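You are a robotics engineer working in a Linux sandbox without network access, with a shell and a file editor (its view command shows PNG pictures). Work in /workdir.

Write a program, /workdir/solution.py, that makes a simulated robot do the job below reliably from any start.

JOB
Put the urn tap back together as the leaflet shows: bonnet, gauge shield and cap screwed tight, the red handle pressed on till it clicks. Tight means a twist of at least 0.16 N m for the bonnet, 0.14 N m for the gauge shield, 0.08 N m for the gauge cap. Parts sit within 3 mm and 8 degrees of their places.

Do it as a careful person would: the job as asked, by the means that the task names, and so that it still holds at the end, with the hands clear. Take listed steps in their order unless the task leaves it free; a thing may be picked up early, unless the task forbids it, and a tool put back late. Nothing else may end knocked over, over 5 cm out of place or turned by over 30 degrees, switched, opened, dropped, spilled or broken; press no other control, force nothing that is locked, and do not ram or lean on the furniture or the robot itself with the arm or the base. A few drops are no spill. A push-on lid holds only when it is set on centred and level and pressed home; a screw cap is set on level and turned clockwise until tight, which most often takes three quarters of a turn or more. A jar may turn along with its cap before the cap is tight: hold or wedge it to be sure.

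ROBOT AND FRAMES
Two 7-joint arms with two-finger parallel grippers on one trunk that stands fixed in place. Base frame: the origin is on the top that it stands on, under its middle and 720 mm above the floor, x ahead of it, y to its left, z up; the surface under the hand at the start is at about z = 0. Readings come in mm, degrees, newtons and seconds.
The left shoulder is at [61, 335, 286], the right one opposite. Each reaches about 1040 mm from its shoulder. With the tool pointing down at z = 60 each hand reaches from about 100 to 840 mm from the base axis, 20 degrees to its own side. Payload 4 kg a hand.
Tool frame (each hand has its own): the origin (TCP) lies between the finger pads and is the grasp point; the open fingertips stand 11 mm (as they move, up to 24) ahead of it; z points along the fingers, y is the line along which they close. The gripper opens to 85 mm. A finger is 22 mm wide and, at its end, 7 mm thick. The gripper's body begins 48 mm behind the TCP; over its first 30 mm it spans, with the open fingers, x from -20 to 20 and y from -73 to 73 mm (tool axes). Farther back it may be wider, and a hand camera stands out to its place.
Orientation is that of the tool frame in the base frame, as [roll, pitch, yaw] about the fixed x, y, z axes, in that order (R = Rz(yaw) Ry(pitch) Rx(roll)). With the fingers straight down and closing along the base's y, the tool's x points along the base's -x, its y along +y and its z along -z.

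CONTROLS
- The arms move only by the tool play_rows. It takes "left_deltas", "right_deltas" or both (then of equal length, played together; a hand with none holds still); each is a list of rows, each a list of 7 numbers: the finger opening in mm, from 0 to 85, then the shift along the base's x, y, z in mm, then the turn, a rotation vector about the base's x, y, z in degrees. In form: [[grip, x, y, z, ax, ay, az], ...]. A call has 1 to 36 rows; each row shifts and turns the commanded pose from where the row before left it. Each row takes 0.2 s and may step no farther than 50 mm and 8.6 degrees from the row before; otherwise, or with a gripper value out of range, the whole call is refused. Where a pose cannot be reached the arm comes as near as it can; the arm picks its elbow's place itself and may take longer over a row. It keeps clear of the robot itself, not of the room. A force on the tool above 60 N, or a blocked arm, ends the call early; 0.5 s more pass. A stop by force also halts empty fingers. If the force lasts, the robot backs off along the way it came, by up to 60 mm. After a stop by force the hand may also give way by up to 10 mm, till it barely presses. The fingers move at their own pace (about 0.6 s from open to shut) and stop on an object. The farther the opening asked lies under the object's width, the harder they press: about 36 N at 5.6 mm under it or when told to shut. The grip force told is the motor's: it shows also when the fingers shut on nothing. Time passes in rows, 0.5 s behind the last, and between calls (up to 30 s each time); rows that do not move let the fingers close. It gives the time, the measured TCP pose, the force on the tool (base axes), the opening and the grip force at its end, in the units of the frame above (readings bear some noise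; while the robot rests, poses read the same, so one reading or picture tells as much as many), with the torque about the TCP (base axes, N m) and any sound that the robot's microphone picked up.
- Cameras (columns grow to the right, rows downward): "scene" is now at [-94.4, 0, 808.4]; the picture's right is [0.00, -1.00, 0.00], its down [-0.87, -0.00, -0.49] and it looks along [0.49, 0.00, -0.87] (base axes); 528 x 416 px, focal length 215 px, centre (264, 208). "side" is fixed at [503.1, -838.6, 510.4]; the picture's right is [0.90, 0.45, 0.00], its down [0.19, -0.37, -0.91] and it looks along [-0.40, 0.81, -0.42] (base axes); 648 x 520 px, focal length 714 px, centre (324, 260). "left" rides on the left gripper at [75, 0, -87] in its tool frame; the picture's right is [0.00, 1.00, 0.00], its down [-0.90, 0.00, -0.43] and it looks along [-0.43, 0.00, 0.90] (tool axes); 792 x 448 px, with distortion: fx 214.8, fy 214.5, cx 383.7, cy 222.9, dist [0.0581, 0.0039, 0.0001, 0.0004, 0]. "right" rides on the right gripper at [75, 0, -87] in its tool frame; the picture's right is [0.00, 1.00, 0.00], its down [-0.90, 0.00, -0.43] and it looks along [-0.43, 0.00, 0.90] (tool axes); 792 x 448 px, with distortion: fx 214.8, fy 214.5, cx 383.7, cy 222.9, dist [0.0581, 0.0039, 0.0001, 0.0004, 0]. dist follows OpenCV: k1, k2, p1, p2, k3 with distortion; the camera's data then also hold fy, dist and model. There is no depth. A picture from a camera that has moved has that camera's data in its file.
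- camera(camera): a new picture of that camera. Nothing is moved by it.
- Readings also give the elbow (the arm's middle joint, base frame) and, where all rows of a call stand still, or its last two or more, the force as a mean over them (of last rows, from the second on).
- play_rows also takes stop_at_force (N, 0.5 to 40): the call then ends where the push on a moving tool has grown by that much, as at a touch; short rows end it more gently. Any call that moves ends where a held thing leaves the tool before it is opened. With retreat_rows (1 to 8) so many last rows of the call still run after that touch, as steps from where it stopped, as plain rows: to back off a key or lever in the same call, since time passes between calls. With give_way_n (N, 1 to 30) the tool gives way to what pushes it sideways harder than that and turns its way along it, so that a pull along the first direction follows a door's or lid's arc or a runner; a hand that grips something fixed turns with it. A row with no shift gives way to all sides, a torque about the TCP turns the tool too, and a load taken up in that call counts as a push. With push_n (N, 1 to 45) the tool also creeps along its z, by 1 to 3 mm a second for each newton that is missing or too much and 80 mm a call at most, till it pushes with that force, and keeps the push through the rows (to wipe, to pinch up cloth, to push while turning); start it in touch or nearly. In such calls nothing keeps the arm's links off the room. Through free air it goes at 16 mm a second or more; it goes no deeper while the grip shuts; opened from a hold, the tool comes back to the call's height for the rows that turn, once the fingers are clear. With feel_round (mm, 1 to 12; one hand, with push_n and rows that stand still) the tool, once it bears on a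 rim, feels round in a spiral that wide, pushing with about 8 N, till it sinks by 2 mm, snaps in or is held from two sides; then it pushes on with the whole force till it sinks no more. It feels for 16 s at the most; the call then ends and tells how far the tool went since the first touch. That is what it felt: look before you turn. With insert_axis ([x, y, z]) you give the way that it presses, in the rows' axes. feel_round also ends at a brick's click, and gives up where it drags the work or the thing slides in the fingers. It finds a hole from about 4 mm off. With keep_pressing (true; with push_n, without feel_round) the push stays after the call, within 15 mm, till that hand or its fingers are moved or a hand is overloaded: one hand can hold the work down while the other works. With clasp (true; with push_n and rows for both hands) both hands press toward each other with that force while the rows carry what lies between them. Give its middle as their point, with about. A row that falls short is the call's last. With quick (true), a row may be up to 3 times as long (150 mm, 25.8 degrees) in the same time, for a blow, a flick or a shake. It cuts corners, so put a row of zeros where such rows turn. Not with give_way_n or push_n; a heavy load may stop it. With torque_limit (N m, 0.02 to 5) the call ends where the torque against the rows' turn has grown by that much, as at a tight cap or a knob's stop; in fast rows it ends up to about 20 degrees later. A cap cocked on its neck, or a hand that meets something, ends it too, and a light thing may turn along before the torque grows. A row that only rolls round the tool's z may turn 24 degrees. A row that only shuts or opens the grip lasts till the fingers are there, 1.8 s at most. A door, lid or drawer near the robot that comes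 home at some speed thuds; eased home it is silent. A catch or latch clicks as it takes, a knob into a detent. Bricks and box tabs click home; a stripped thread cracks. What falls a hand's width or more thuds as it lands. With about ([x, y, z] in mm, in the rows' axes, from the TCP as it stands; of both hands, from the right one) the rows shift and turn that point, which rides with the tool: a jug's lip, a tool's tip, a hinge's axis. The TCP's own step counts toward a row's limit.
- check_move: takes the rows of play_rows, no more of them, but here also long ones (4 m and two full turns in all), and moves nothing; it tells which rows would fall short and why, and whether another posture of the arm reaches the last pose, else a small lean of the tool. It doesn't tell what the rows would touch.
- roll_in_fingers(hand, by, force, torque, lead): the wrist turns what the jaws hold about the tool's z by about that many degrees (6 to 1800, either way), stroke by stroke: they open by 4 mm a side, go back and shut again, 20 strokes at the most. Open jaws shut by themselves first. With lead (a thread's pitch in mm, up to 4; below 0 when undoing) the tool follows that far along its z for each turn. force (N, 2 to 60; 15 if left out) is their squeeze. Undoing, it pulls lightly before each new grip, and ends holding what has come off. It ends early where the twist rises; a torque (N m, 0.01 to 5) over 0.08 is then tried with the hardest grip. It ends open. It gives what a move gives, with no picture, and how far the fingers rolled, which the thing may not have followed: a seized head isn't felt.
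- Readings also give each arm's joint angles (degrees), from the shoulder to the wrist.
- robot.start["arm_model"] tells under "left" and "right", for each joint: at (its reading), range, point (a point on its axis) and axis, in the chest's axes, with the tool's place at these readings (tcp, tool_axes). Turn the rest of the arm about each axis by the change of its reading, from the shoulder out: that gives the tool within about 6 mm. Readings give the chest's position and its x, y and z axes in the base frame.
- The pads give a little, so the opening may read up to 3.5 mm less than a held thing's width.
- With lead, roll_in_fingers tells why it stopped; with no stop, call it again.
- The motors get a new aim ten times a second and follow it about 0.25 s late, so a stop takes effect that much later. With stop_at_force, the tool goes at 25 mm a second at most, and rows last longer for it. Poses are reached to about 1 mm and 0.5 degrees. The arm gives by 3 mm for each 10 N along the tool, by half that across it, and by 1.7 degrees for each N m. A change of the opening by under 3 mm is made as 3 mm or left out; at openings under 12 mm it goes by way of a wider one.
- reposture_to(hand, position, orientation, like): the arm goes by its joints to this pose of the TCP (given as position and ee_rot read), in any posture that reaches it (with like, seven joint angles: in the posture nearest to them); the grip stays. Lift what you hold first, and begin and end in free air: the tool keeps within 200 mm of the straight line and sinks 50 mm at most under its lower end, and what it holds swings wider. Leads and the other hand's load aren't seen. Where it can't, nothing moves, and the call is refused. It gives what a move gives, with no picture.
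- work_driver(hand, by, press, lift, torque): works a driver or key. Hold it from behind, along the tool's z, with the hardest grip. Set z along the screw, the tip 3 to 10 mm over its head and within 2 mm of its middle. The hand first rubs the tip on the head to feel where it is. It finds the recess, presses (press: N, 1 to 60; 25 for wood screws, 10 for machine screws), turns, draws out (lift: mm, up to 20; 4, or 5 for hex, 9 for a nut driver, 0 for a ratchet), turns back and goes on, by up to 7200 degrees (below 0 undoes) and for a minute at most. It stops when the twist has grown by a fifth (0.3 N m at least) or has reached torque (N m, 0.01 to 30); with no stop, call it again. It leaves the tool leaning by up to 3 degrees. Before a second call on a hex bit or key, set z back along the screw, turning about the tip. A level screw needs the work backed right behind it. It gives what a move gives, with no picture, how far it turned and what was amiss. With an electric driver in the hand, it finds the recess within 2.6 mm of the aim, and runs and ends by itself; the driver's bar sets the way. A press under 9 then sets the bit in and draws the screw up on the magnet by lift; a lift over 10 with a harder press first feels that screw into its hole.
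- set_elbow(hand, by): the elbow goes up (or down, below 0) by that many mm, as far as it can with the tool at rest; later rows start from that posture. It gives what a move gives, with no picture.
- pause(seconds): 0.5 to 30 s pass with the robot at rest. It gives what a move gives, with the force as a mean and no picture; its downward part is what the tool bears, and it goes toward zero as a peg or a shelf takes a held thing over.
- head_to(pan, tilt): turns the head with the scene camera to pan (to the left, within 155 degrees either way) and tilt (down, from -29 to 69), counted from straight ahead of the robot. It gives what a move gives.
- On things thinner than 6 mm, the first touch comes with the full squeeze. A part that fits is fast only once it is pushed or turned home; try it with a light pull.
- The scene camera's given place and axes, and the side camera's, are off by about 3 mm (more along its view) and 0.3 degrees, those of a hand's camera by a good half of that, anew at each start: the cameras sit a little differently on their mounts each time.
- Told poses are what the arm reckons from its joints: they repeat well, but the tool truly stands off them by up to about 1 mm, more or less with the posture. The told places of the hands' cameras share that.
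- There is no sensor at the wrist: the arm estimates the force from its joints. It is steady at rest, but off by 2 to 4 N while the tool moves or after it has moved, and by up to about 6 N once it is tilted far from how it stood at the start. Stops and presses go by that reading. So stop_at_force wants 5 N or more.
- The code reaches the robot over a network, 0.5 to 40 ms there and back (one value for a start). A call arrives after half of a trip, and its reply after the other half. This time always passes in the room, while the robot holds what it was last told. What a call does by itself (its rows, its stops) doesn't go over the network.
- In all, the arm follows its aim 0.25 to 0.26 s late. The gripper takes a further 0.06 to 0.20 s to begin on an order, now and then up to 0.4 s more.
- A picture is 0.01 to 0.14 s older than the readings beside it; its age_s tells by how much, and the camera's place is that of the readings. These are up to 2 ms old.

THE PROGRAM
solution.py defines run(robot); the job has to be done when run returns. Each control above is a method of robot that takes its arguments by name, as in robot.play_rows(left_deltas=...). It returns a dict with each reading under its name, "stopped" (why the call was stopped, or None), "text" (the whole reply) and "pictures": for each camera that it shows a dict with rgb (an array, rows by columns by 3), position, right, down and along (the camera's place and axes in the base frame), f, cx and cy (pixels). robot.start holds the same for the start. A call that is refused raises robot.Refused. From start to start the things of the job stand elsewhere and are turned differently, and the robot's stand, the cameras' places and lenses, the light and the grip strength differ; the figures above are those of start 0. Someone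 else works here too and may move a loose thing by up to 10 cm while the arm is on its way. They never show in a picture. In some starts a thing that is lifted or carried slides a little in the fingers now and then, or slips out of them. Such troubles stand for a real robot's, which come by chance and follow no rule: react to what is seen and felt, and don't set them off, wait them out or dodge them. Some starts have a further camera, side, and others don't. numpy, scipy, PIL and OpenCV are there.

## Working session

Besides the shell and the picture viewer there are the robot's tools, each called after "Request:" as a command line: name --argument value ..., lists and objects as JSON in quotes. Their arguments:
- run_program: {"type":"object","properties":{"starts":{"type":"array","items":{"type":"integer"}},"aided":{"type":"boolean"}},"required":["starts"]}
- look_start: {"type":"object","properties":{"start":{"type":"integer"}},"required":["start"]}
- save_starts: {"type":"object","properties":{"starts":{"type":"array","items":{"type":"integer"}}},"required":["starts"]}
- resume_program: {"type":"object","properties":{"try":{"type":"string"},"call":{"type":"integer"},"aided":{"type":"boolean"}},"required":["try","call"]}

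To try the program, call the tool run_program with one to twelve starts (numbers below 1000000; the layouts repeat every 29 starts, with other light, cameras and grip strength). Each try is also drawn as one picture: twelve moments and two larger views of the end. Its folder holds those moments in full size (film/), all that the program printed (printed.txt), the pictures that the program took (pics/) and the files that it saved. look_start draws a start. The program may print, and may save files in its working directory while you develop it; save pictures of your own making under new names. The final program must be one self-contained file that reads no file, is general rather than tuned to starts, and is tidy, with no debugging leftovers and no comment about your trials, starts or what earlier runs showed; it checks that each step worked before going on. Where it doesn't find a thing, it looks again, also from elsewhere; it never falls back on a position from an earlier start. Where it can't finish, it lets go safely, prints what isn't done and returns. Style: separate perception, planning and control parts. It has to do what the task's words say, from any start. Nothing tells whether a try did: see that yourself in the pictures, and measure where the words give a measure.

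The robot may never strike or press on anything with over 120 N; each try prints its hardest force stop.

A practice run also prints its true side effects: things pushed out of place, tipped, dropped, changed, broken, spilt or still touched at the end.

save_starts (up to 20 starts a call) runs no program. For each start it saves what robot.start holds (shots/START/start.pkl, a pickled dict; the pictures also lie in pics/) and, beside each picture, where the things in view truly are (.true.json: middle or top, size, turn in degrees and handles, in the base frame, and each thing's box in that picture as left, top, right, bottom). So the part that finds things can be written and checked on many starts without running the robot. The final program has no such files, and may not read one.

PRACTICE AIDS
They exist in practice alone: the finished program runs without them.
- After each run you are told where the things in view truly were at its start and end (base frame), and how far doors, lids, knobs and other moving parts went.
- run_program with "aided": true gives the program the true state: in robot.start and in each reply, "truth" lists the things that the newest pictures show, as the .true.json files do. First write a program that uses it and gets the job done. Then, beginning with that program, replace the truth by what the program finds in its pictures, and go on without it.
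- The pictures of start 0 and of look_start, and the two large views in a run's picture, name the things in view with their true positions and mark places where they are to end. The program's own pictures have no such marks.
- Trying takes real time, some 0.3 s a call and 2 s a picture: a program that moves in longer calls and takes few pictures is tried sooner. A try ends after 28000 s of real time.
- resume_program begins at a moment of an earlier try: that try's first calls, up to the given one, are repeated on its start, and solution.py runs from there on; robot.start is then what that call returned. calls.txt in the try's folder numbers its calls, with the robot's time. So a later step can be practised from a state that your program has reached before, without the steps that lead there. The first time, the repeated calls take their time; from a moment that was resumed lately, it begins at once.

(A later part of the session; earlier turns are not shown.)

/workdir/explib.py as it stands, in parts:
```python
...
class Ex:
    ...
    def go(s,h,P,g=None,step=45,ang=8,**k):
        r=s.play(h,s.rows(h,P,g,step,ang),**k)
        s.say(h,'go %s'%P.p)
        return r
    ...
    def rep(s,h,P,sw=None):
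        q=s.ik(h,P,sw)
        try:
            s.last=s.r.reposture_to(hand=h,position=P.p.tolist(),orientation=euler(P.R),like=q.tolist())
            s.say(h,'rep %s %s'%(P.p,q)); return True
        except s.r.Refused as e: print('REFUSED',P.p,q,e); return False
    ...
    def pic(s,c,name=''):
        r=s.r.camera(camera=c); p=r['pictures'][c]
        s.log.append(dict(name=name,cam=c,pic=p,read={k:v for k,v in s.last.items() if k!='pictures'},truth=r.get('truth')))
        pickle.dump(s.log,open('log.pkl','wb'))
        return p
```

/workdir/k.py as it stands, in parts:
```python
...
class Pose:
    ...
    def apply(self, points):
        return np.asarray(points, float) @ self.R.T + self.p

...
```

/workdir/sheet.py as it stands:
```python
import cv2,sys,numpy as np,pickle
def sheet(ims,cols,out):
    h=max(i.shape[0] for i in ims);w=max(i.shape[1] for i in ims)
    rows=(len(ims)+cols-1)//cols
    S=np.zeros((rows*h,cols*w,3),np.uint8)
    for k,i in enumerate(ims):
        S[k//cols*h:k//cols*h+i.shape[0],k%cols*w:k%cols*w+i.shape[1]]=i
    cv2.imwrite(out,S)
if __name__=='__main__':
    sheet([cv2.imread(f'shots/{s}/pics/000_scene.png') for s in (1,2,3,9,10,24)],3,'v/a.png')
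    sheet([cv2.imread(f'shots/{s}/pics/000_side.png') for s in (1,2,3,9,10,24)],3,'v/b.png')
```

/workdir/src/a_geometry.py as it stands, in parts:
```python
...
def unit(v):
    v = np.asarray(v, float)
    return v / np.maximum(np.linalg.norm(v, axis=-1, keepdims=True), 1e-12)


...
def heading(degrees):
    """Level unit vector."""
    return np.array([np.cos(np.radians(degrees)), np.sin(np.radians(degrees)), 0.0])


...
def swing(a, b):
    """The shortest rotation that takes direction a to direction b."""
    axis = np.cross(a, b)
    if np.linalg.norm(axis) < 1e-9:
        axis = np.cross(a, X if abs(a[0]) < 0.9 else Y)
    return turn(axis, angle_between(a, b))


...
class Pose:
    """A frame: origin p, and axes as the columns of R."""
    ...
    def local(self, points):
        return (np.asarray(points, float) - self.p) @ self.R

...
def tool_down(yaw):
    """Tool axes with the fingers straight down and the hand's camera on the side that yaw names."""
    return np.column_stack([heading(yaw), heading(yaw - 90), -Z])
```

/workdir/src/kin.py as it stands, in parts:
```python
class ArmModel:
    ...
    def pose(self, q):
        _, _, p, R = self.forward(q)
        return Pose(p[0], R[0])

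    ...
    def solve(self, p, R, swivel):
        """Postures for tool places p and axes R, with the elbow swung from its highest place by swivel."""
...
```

View /workdir/v/a.png

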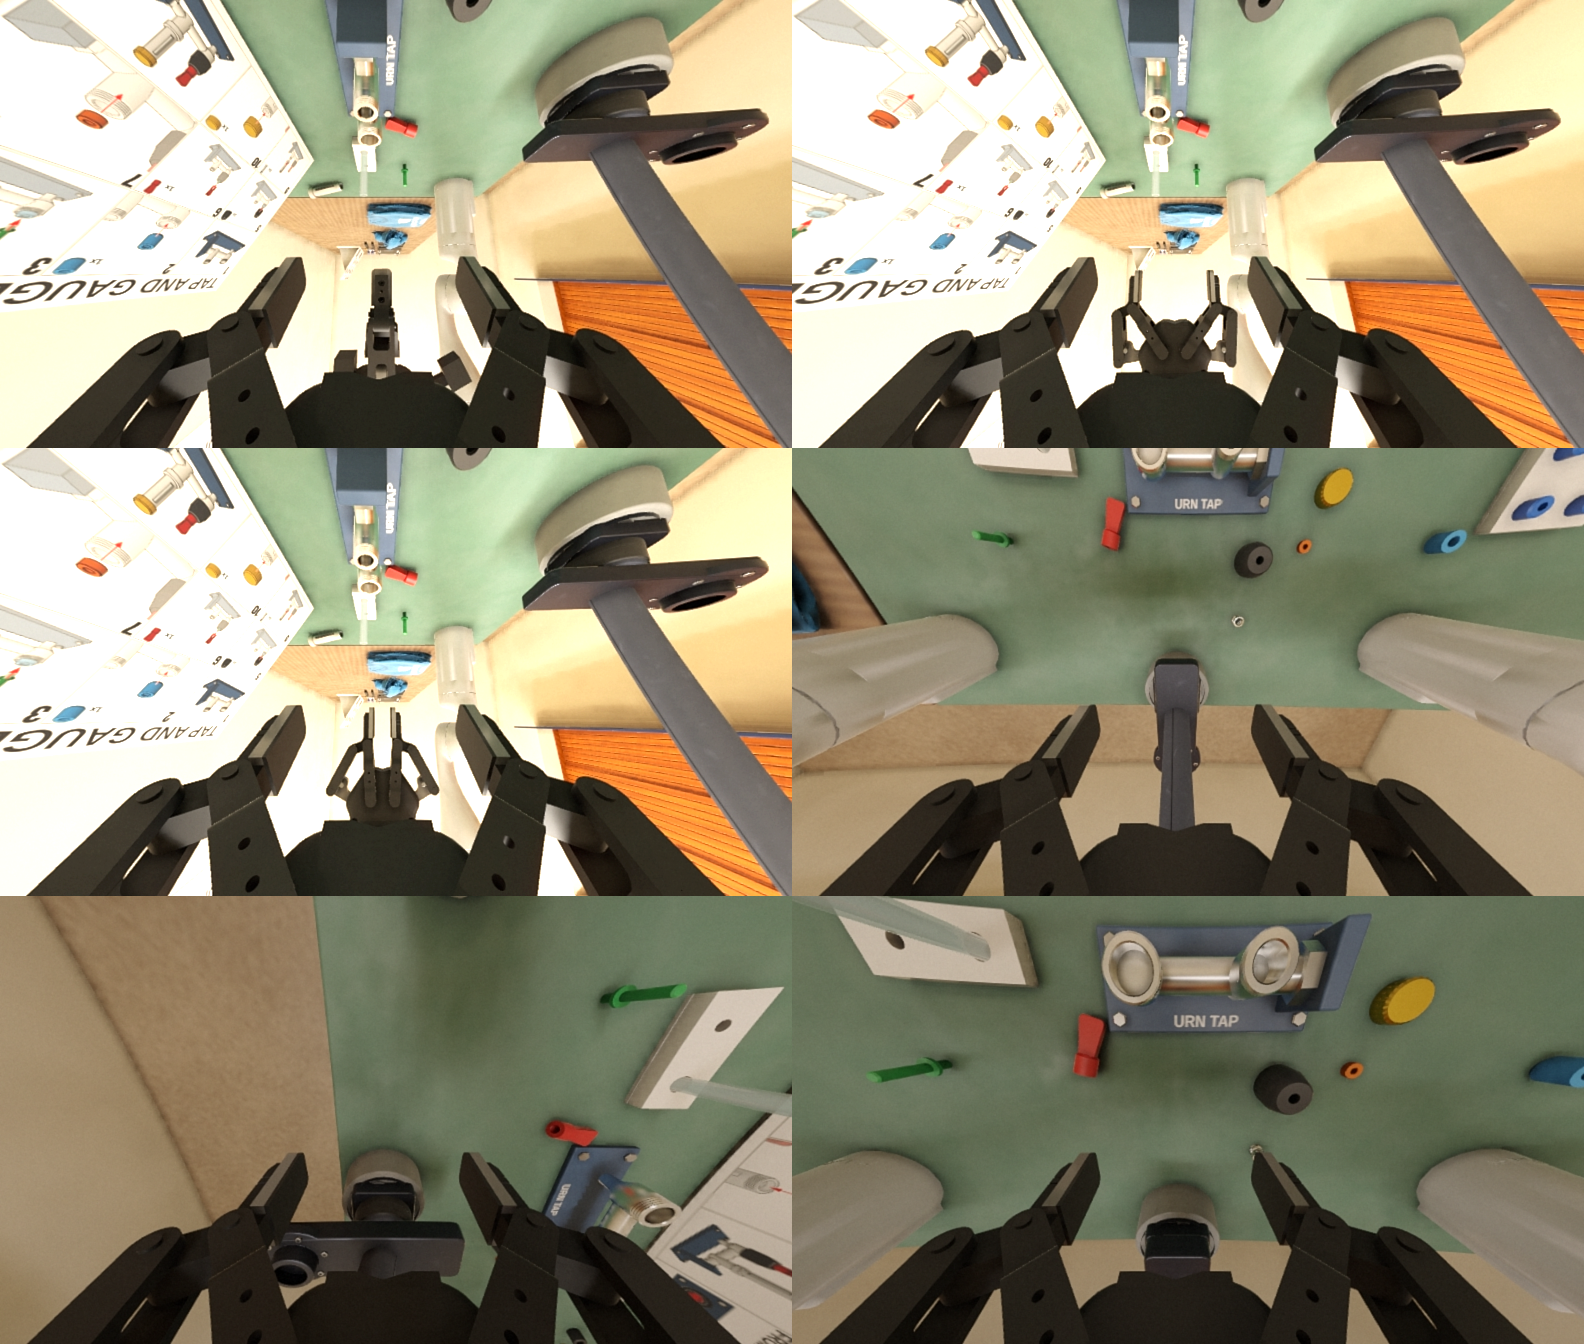

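```bash
cd /workdir; cat > src/cam.py <<'E'

class View:
    """A picture with the pinhole camera that took it."""

    def __init__(self, picture, pose=None):
        self.rgb = np.asarray(picture["rgb"], np.uint8)
        self.pose = pose or self.told_pose(picture)
        self.focal = np.array([picture["f"], picture.get("fy", picture["f"])], float)
        self.centre = np.array([picture["cx"], picture["cy"]], float) - 0.5
        self.dist = np.array(picture.get("dist", np.zeros(5)), float)

    @staticmethod
    def told_pose(picture):
        axes = np.column_stack([picture["right"], picture["down"], picture["along"]])
        return Pose(np.array(picture["position"], float), Rotation.from_matrix(axes).as_matrix())

    def project(self, points):
        """Pixels of points; those behind the camera or far off its axis land outside the picture."""
        c = self.pose.local(points)
        x, y = np.moveaxis(np.clip(c[..., :2] / np.maximum(c[..., 2:], 1e-3), -4, 4), -1, 0)
        k1, k2, p1, p2, k3 = self.dist
        r2 = x * x + y * y
        grow = 1 + r2 * (k1 + r2 * (k2 + r2 * k3))
        bent = np.stack([x * grow + 2 * p1 * x * y + p2 * (r2 + 2 * x * x),
                         y * grow + 2 * p2 * x * y + p1 * (r2 + 2 * y * y)], -1)
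        return np.where(c[..., 2:] > 1, bent * self.focal + self.centre, -1e3)

    def rays(self, pixels):
        matrix = np.array([[self.focal[0], 0, self.centre[0]], [0, self.focal[1], self.centre[1]], [0, 0, 1]])
        flat = cv2.undistortPointsIter(np.asarray(pixels, float).reshape(-1, 1, 2), matrix, self.dist, None, None,
                                       (cv2.TERM_CRITERIA_COUNT, 30, 0))[:, 0]
        return unit(np.column_stack([flat, np.ones(len(flat))]) @ self.pose.R.T)

    def on_level(self, pixels, z):
        """Where the rays of pixels meet the level z."""
        rays = self.rays(pixels)
        return self.pose.p + rays * (z - self.pose.p[2]) / np.minimum(rays[:, 2:], -1e-3)

E
cat > dev.py <<'E'
import pickle,glob,json,sys,time
from sheet import sheet
np.set_printoptions(precision=2,suppress=True,linewidth=200)
def tri(obs):
    A=np.zeros((3,3));b=np.zeros(3)
    for v,px in obs:
        d=v.rays([px])[0];M=np.eye(3)-np.outer(d,d);A+=M;b+=M@v.pose.p
    p=np.linalg.solve(A,b)
    return p,[np.linalg.norm(v.project(p)-px).round(1) for v,px in obs]
def loadpic(f):
    d=json.load(open(f[:-4]+'.json')); d['rgb']=cv2.imread(f)[:,:,::-1].copy(); return d
def toolpose(r,h): return Pose(np.array(r[h+'_position'],float), Rotation.from_euler('xyz',r[h+'_ee_rot'],degrees=True).as_matrix())
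def zoom(v,centre,half=50,k=5,pts=(),gain=1.0,cols=((0,0,255),(255,0,0),(0,255,255),(255,0,255))):
    c=np.round(v.project(np.array(centre,float)) if len(centre)==3 else centre).astype(int)
    hx,hy=(half,half) if np.isscalar(half) else half
    M=np.array([[k,0,(hx-c[0])*k],[0,k,(hy-c[1])*k]],float)
    im=cv2.warpAffine(cv2.convertScaleAbs(v.rgb[:,:,::-1],alpha=gain),M,(int(2*hx*k),int(2*hy*k)),flags=cv2.INTER_CUBIC)
    for P,col in zip(pts,cols):
        P=np.asarray(P,float)
        if len(P)==0: continue
        for u in (v.project(P) if P.shape[-1]==3 else P).reshape(-1,2):
            u=M@[*u,1]
            if abs(u).max()<5000: cv2.circle(im,(int(u[0]*8),int(u[1]*8)),8,col,-1,cv2.LINE_AA,3)
    return im
def circ(c,r,n=60,R=np.eye(3)):
    a=np.linspace(0,2*np.pi,n,endpoint=False); return np.array(c)+r*np.stack([np.cos(a),np.sin(a),0*a],1)@R.T
def seg(a,b,n=20): return np.linspace(np.array(a,float),np.array(b,float),n)
def boxpts(lo,hi,n=15):
    c=np.array([[x,y,z] for x in (lo[0],hi[0]) for y in (lo[1],hi[1]) for z in (lo[2],hi[2])],float)
    return np.vstack([seg(c[i],c[j],n) for i in range(8) for j in range(i) if bin(i^j).count('1')==1])
E
cat src/a_geometry.py src/kin.py src/cam.py dev.py > k.py
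cat > t3.py <<'E'
from k import *
L=pickle.load(open('runs/005_start0/log.pkl','rb'))
N={}
for l in L: N.setdefault(l['name'],[]).append(l)
g=View(N['grip side'][0]['pic']); m=[View(l['pic']) for l in N['mast']]
side=View(loadpic('shots/0/pics/000_side.png'))
print('bracket front top corners',tri([(m[0],(1198-792,661-448)),(g,(533,133))]),tri([(m[0],(1155-792,661-448)),(m[1],(460,1223-896)),(g,(523,161))]))
print(tri([(m[0],(1198-792,661-448)),(m[1],(464,1262-896)),(g,(560,122))]))
print('base front',m[2].on_level([(1180-792,1185-896)],0),m[1].on_level([(383,1148-896),(345,1180-896),(421,1180-896)],0))
pts=[np.vstack([circ([-25,0,0],45),circ([-25,0,45],45)]),boxpts([-125,-25,90],[45,25,105]),np.vstack([circ(c,20,20) for c in seg([-35,0,105],[-160,0,750],12)])]
sheet([zoom(v,(396,224),(396,224),1,pts) for v in (g,m[0],m[1],m[2])]+[zoom(side,(300,200),(396,224),1,pts),zoom(View(loadpic('shots/24/pics/000_side.png')),(300,300),(396,224),1,pts)],2,'v/a.png')
E
python3 t3.py
```

```text
bracket front top corners (array([ 83.47, -22.71, 102.64]), [np.float64(7.1), np.float64(9.6)]) (array([71.45, 28.65, 99.34]), [np.float64(3.4), np.float64(4.6), np.float64(3.5)])
(array([ 76.03, -27.49,  96.9 ]), [np.float64(2.7), np.float64(7.2), np.float64(7.7)])
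base front [[45.01 -4.93  0.  ]] [[  0.13  48.52   0.  ]
 [-53.2   -4.73   0.  ]
 [ 53.69  -4.54   0.  ]]
```

View /workdir/v/a.png

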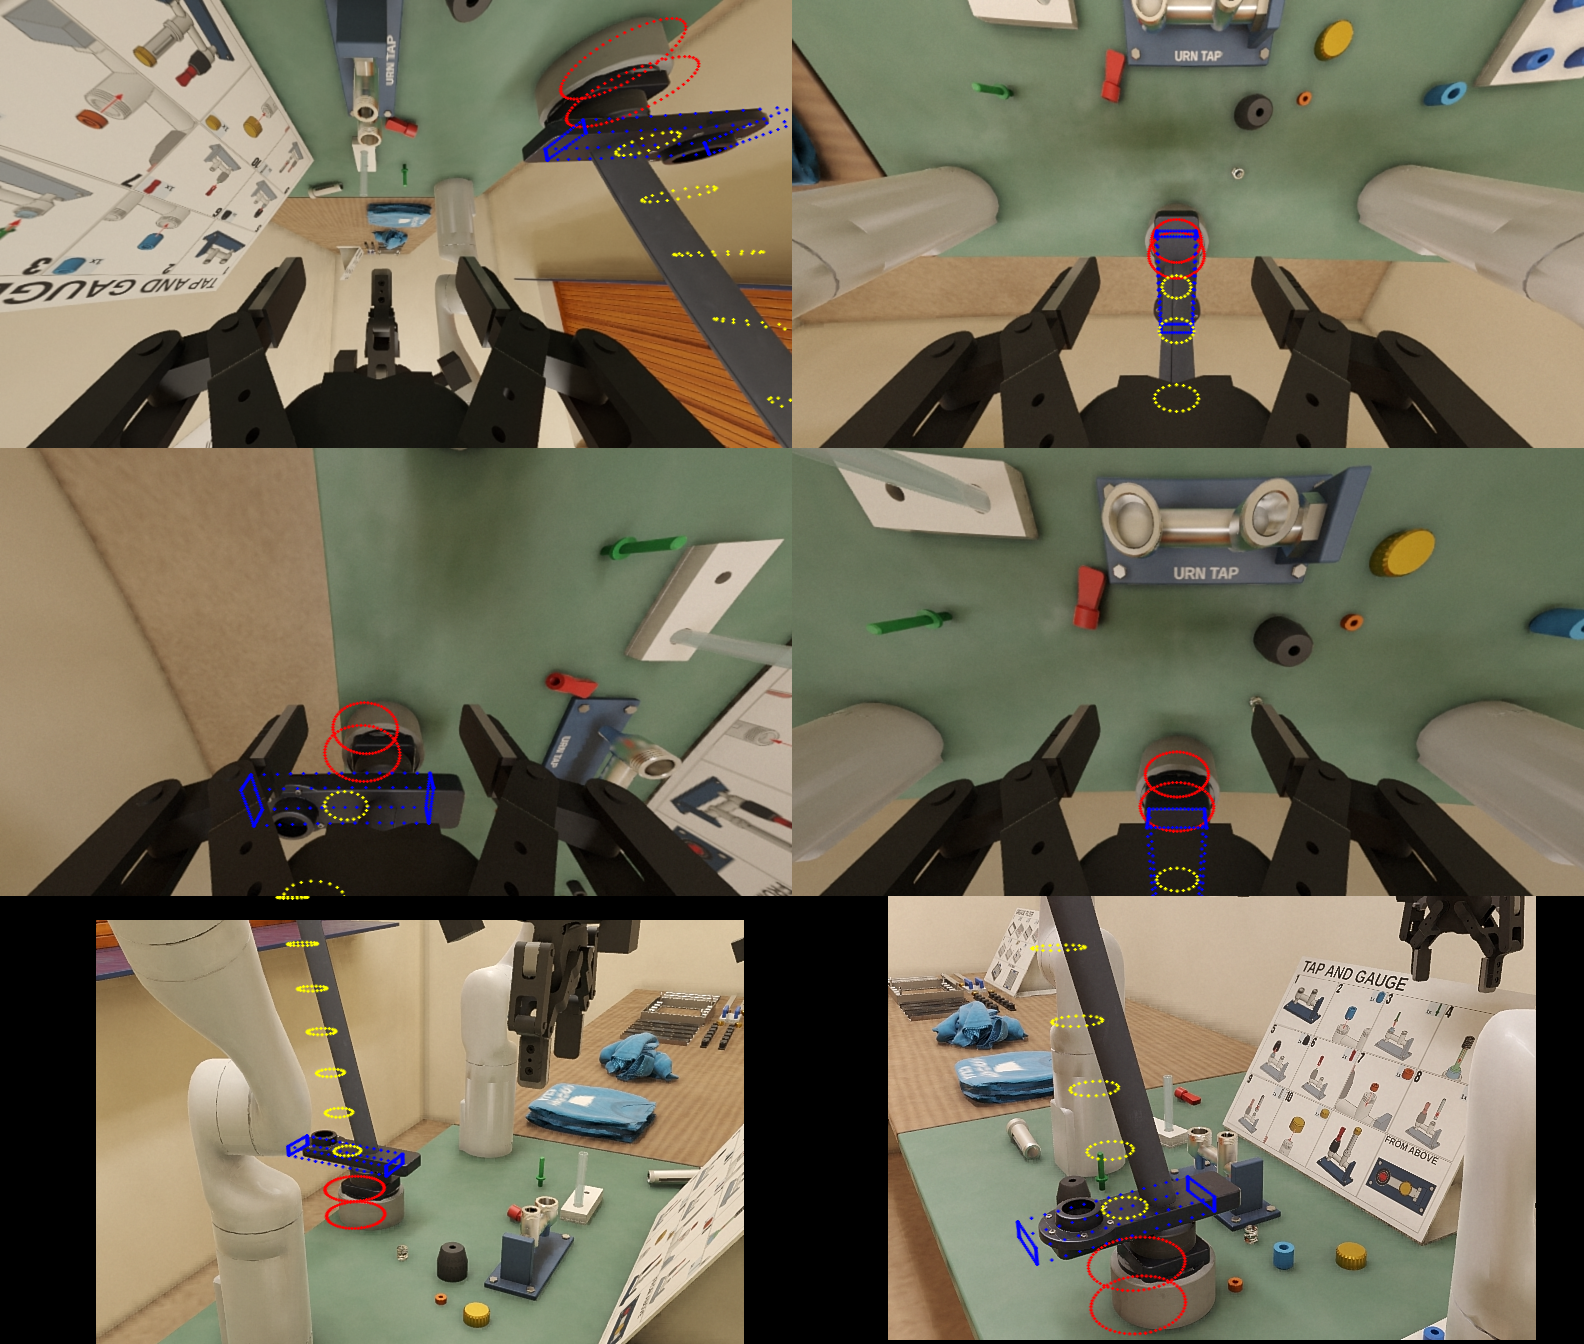

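```bash
cd /workdir; cat > t3.py <<'E'
from k import *
L=pickle.load(open('runs/005_start0/log.pkl','rb'))
N={}
for l in L: N.setdefault(l['name'],[]).append(l)
def tip(w): return 11+np.sqrt(57.5**2-(37-(85.4-w)/2)**2)-44
def model(w):
    t=tip(w);h=w/2
    B=[([-11,h,t-37.5],[11,h+8,t]),([-12,h,t-38],[12,h+13,t-18]),([-20,h,t-58],[20,h+32,t-38]),([-20,0,-95],[20,max(h+32,64),t-58])]
    B+=[([a[0],-b[1],a[2]],[b[0],-a[1],b[2]]) for a,b in B]
    return np.vstack([boxpts(a,b,10) for a,b in B]),np.vstack([boxpts([60,-20,-118],[100,20,-78],8),boxpts([-68,-20,-130],[-38,20,-80],8)]),np.vstack([circ([0,0,z],42,30) for z in (-64,-140,-200)])
ims=[]
for n,w in (('grip side',85),('g85',85),('g40',40),('g10',10),('back',85)):
    l=N[n][0];T=toolpose(l['read'],'left')
    ims.append(zoom(View(l['pic']),(383,320),(100,70),3,[T.apply(p) for p in model(w)],1.8))
for s,h in ((3,'right'),(10,'right'),(24,'right'),(9,'right')):
    d=pickle.load(open(f'shots/{s}/start.pkl','rb'));T=toolpose(d,h);v=View(d['pictures']['side'])
    ims.append(zoom(v,T.apply([0,0,-70]),(200,140),1.5,[T.apply(p) for p in model(85)],1.3))
sheet(ims,3,'v/a.png')
E
python3 t3.py
```

```text
(no output)
```

View /workdir/v/a.png

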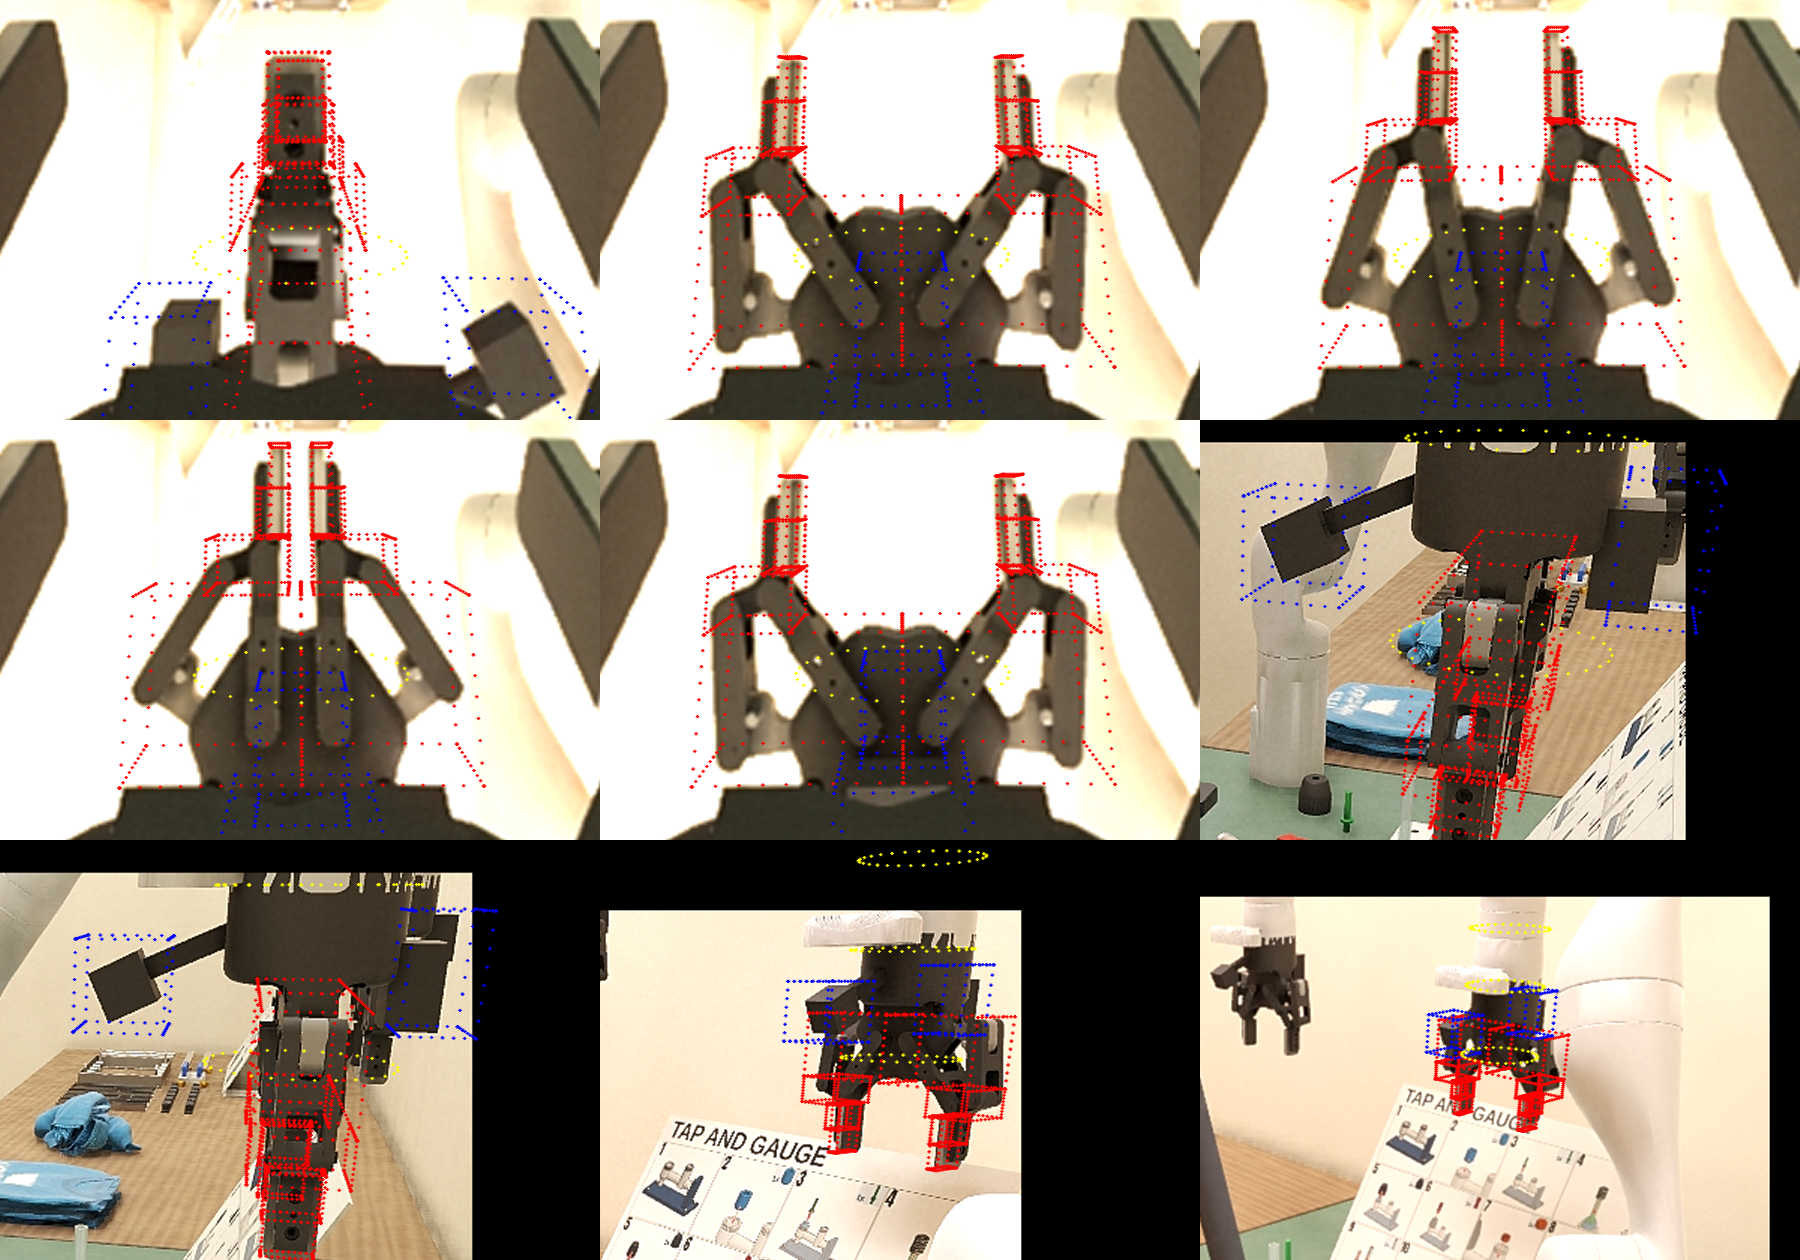

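```bash
cd /workdir; cat > e2.py <<'E'
def P(x,y,z,yaw=180,R=None): return Pose(np.array([x,y,z],float),tool_down(yaw) if R is None else R)
def lookat(t,az,el,dist):
    # camera at azimuth az, elevation el from t; camera side of the tool on top / outside
    d=-(heading(az)*np.cos(np.radians(el))+Z*np.sin(np.radians(el)))
    ray=unit([-0.36,0,0.93])
    yaw=tool_down(az)
    R=swing(yaw@ray,d)@yaw
    return Pose(np.array(t)-d*dist-R@[74.5,0,-87],R)
def run(robot):
    x=Ex(robot)
    h='left'
    x.go(h,P(330,50,300)); x.rep(h,P(280,0,200),0)
    for z,yaws in ((130,(180,240,300,360,420)),(200,(420,330,240,170))):
        for yaw in yaws:
            x.go(h,P(280,0,z,yaw)); x.pic(h,'tap')
    x.go(h,P(280,0,200,180))
    for t,az,el,d in (((280,0,50),180,35,200),((280,0,50),180,55,170),((280,30,50),180,88,150),((280,-40,60),180,88,150)):
        x.go(h,lookat(t,az,el,d)); x.pic(h,'tap')
    x.go(h,P(280,0,200,180))
    for n,t,azs in (('handle',(218,79,9),(180,250,330)),('tube',(284,138,70),(330,250,180)),('bonnet',(179,-99,20),(180,270,350)),('seal',(194,-164,4),(350,270)),('cap',(247,-179,8),(270,200)),('spring',(101,-91,8),(270,330,400))):
        for az in azs:
            L=lookat(t,az,65,160 if n!='tube' else 180)
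            if n in('handle','tube') or az==azs[0]: x.go(h,Pose(np.array([*L.p[:2],170.]),L.R))
            x.go(h,L); x.pic(h,n)
            if n in('handle','tube') or az==azs[-1]: x.go(h,Pose(np.array([*L.p[:2],170.]),L.R))
    x.go(h,P(300,150,250,270))
    for n,t,azs in (('shield',(403,322,14),(290,200)),('stem',(200,214,26),(200,))):
        for az in azs:
            L=lookat(t,az,80 if n=='shield' else 45,160)
            x.go(h,Pose(np.array([*L.p[:2],170.]),L.R))
            x.go(h,L); x.pic(h,n)
            x.go(h,Pose(np.array([*L.p[:2],170.]),L.R))
E
cat src/a_geometry.py src/kin.py explib.py e2.py > solution.py; sed -i 's/^        print(m,.| t.*/        print(m,"|",r["t"],r[h+"_position"],r["stopped"] or "")/' solution.py
```

```text
(no output)
```

Request:
run_program --starts '[0]'

```text
start 0: the program ran to its end; ended at 107 s after 95 calls; force stops 0; side effects: none; picture: runs/006_start0/film.png
truly, at the start (base frame, mm): seat cup middle [189.0, -318.0, 11.0], turned 25.0 degrees; valve stem middle [200.0, 214.0, 26.0], turned -23.0 degrees; valve spring middle [101.0, -91.0, 8.0], turned -131.0 degrees; gauge seal middle [194.0, -164.0, 4.0], turned -141.0 degrees; sight tube middle [284.0, 138.0, 54.0], turned -91.0 degrees; bonnet middle [179.0, -99.0, 21.0], turned -130.0 degrees; tap handle middle [218.0, 79.0, 9.0], turned 73.0 degrees; gauge shield middle [403.0, 322.0, 14.0], turned -158.0 degrees; gauge cap middle [247.0, -179.0, 8.0], turned 151.0 degrees; leaflet middle [489.0, -24.0, 133.0], turned -91.0 degrees; wash jet middle [303.0, -375.0, 17.0], turned -91.0 degrees; spacer bush middle [371.0, -367.0, 8.0], turned -91.0 degrees; wash jet middle [258.0, -374.0, 17.0], turned -91.0 degrees; wash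 jet middle [302.0, -419.0, 17.0], turned -91.0 degrees; wash jet middle [257.0, -418.0, 17.0], turned -91.0 degrees; wash jet middle [213.0, -373.0, 17.0], turned -91.0 degrees
truly, at the end (base frame, mm): seat cup middle [189.0, -318.0, 11.0], turned 25.0 degrees; valve stem middle [200.0, 214.0, 26.0], turned -23.0 degrees; valve spring middle [101.0, -91.0, 8.0], turned -131.0 degrees; gauge seal middle [194.0, -164.0, 4.0], turned -141.0 degrees; sight tube middle [284.0, 138.0, 54.0], turned -91.0 degrees; bonnet middle [179.0, -99.0, 21.0], turned -130.0 degrees; tap handle middle [218.0, 79.0, 9.0], turned 73.0 degrees; gauge shield middle [403.0, 322.0, 14.0], turned -158.0 degrees; gauge cap middle [247.0, -179.0, 8.0], turned 151.0 degrees; draining block middle [284.0, 163.0, 9.0], turned -91.0 degrees; wash jet middle [303.0, -375.0, 17.0], turned -91.0 degrees; spacer bush middle [371.0, -367.0, 8.0], turned -91.0 degrees; wash jet middle [258.0, -374.0, 17.0], turned -91.0 degrees; wash jet middle [302.0, -419.0, 17.0], turned -91.0 degrees; wash jet middle [257.0, -418.0, 17.0], turned -91.0 degrees; wash jet middle [213.0, -373.0, 17.0], turned -91.0 degrees
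2.0] 
go [280.   0. 200.] | 32.2 [280.7, -0.4, 201.2] 
go [230.5  79.  170. ] | 33.4 [230.7, 79.3, 169.8] 
go [230.5  79.   72.2] | 34.5 [230.5, 79.0, 71.9] 
go [230.5  79.  170. ] | 35.7 [229.7, 79.2, 170.2] 
go [222.3  90.8 170. ] | 38.0 [222.8, 90.5, 169.9] 
go [222.3  90.8  72.2] | 39.2 [222.3, 90.9, 72.3] 
go [222.3  90.8 170. ] | 40.4 [222.5, 91.1, 170.0] 
go [207.1  85.3 170. ] | 43.1 [206.4, 85.2, 170.0] 
go [207.1  85.3  72.2] | 44.2 [208.0, 85.8, 72.7] 
go [207.1  85.3 170. ] | 45.6 [206.8, 85.0, 169.5] 
go [280.5 140.  170. ] | 46.7 [280.9, 139.9, 170.2] 
go [280.5 140.  151.3] | 47.4 [280.1, 139.6, 150.7] 
go [280.5 140.  170. ] | 48.2 [280.2, 140.1, 170.7] 
go [285.4 141.8 170. ] | 50.8 [285.4, 142.0, 169.6] 
go [285.4 141.8 151.3] | 51.5 [285.1, 142.1, 151.5] 
go [285.4 141.8 170. ] | 52.3 [286.2, 141.7, 170.2] 
go [288.1 138.  170. ] | 54.6 [287.4, 138.0, 170.2] 
go [288.1 138.  151.3] | 55.4 [288.1, 137.8, 150.7] 
go [288.1 138.  170. ] | 56.1 [288.0, 138.4, 170.7] 
go [191.5 -99.  170. ] | 58.0 [191.1, -99.6, 168.7] 
go [191.5 -99.   83.2] | 59.0 [191.8, -98.9, 84.1] 
go [179.  -86.5  83.2] | 62.0 [178.4, -87.1, 82.9] 
go [166.7 -96.8  83.2] | 64.6 [166.6, -97.2, 82.8] 
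go [166.7 -96.8 170. ] | 65.7 [166.7, -96.8, 170.5] 
go [ 181.7 -161.8  170. ] | 66.7 [181.8, -161.2, 169.4] 
go [ 181.7 -161.8   67.2] | 67.8 [182.4, -162.1, 67.3] 
go [ 194.  -151.5   67.2] | 70.6 [194.3, -151.0, 67.7] 
go [ 194.  -151.5  170. ] | 71.9 [193.3, -151.1, 169.9] 
go [ 247.  -166.5  170. ] | 72.9 [247.0, -167.1, 169.0] 
go [ 247.  -166.5   71.2] | 74.0 [248.2, -166.4, 71.0] 
go [ 258.8 -174.7   71.2] | 76.4 [258.7, -174.5, 71.7] 
go [ 258.8 -174.7  170. ] | 77.6 [258.3, -174.3, 170.1] 
go [101.  -78.5 170. ] | 79.9 [100.2, -79.1, 170.3] 
go [101.  -78.5  71.2] | 81.1 [102.2, -78.7, 71.0] 
go [ 90.1 -84.7  71.2] | 83.3 [89.4, -85.0, 71.4] 
go [ 91.4 -99.1  71.2] | 85.7 [91.8, -100.1, 71.1] 
go [ 91.4 -99.1 170. ] | 86.9 [91.5, -98.5, 170.3] 
go [300. 150. 250.] | 90.8 [300.5, 150.3, 250.1] 
go [393.3 348.7 170. ] | 92.6 [393.4, 348.3, 169.3] 
go [393.3 348.7  71.8] | 93.8 [393.5, 348.8, 72.8] 
go [393.3 348.7 170. ] | 95.0 [393.3, 348.3, 170.5] 
go [429.7 331.7 170. ] | 97.9 [428.9, 331.5, 170.3] 
go [429.7 331.7  71.8] | 99.0 [429.6, 331.8, 71.0] 
go [429.7 331.7 170. ] | 100.4 [429.8, 332.4, 170.2] 
go [190.8 210.6 170. ] | 104.6 [191.5, 210.1, 170.9] 
go [190.8 210.6  89.7] | 106.2 [190.8, 209.6, 169.7] 
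go [190.8 210.6 170. ] | 107.2 [190.6, 209.4, 170.8]
```

```bash
cd /workdir; cat > t3.py <<'E'
from k import *
L=pickle.load(open('runs/006_start0/log.pkl','rb'))
C=dict(tap=(280,0,40),handle=(218,79,9),tube=(284,138,70),bonnet=(179,-99,20),seal=(194,-164,4),cap=(247,-179,8),spring=(101,-91,8),shield=(403,322,14),stem=(200,214,26))
T=[l for l in L if l['name']=='tap']
sheet([zoom(View(l['pic']),C['tap'],(130,75),2.5)[::-1,::-1] for l in [T[i] for i in (0,1,3,9,10,11)]],3,'v/a.png')
sheet([zoom(View(l['pic']),C[l['name']],h,160/h,gain=1.2)[::-1,::-1] for l in L if l['name']!='tap' for h in [dict(seal=20,spring=20,cap=32,shield=80,tube=64).get(l['name'],40)]],6,'v/b.png')
E
python3 t3.py
```

```text
(no output)
```

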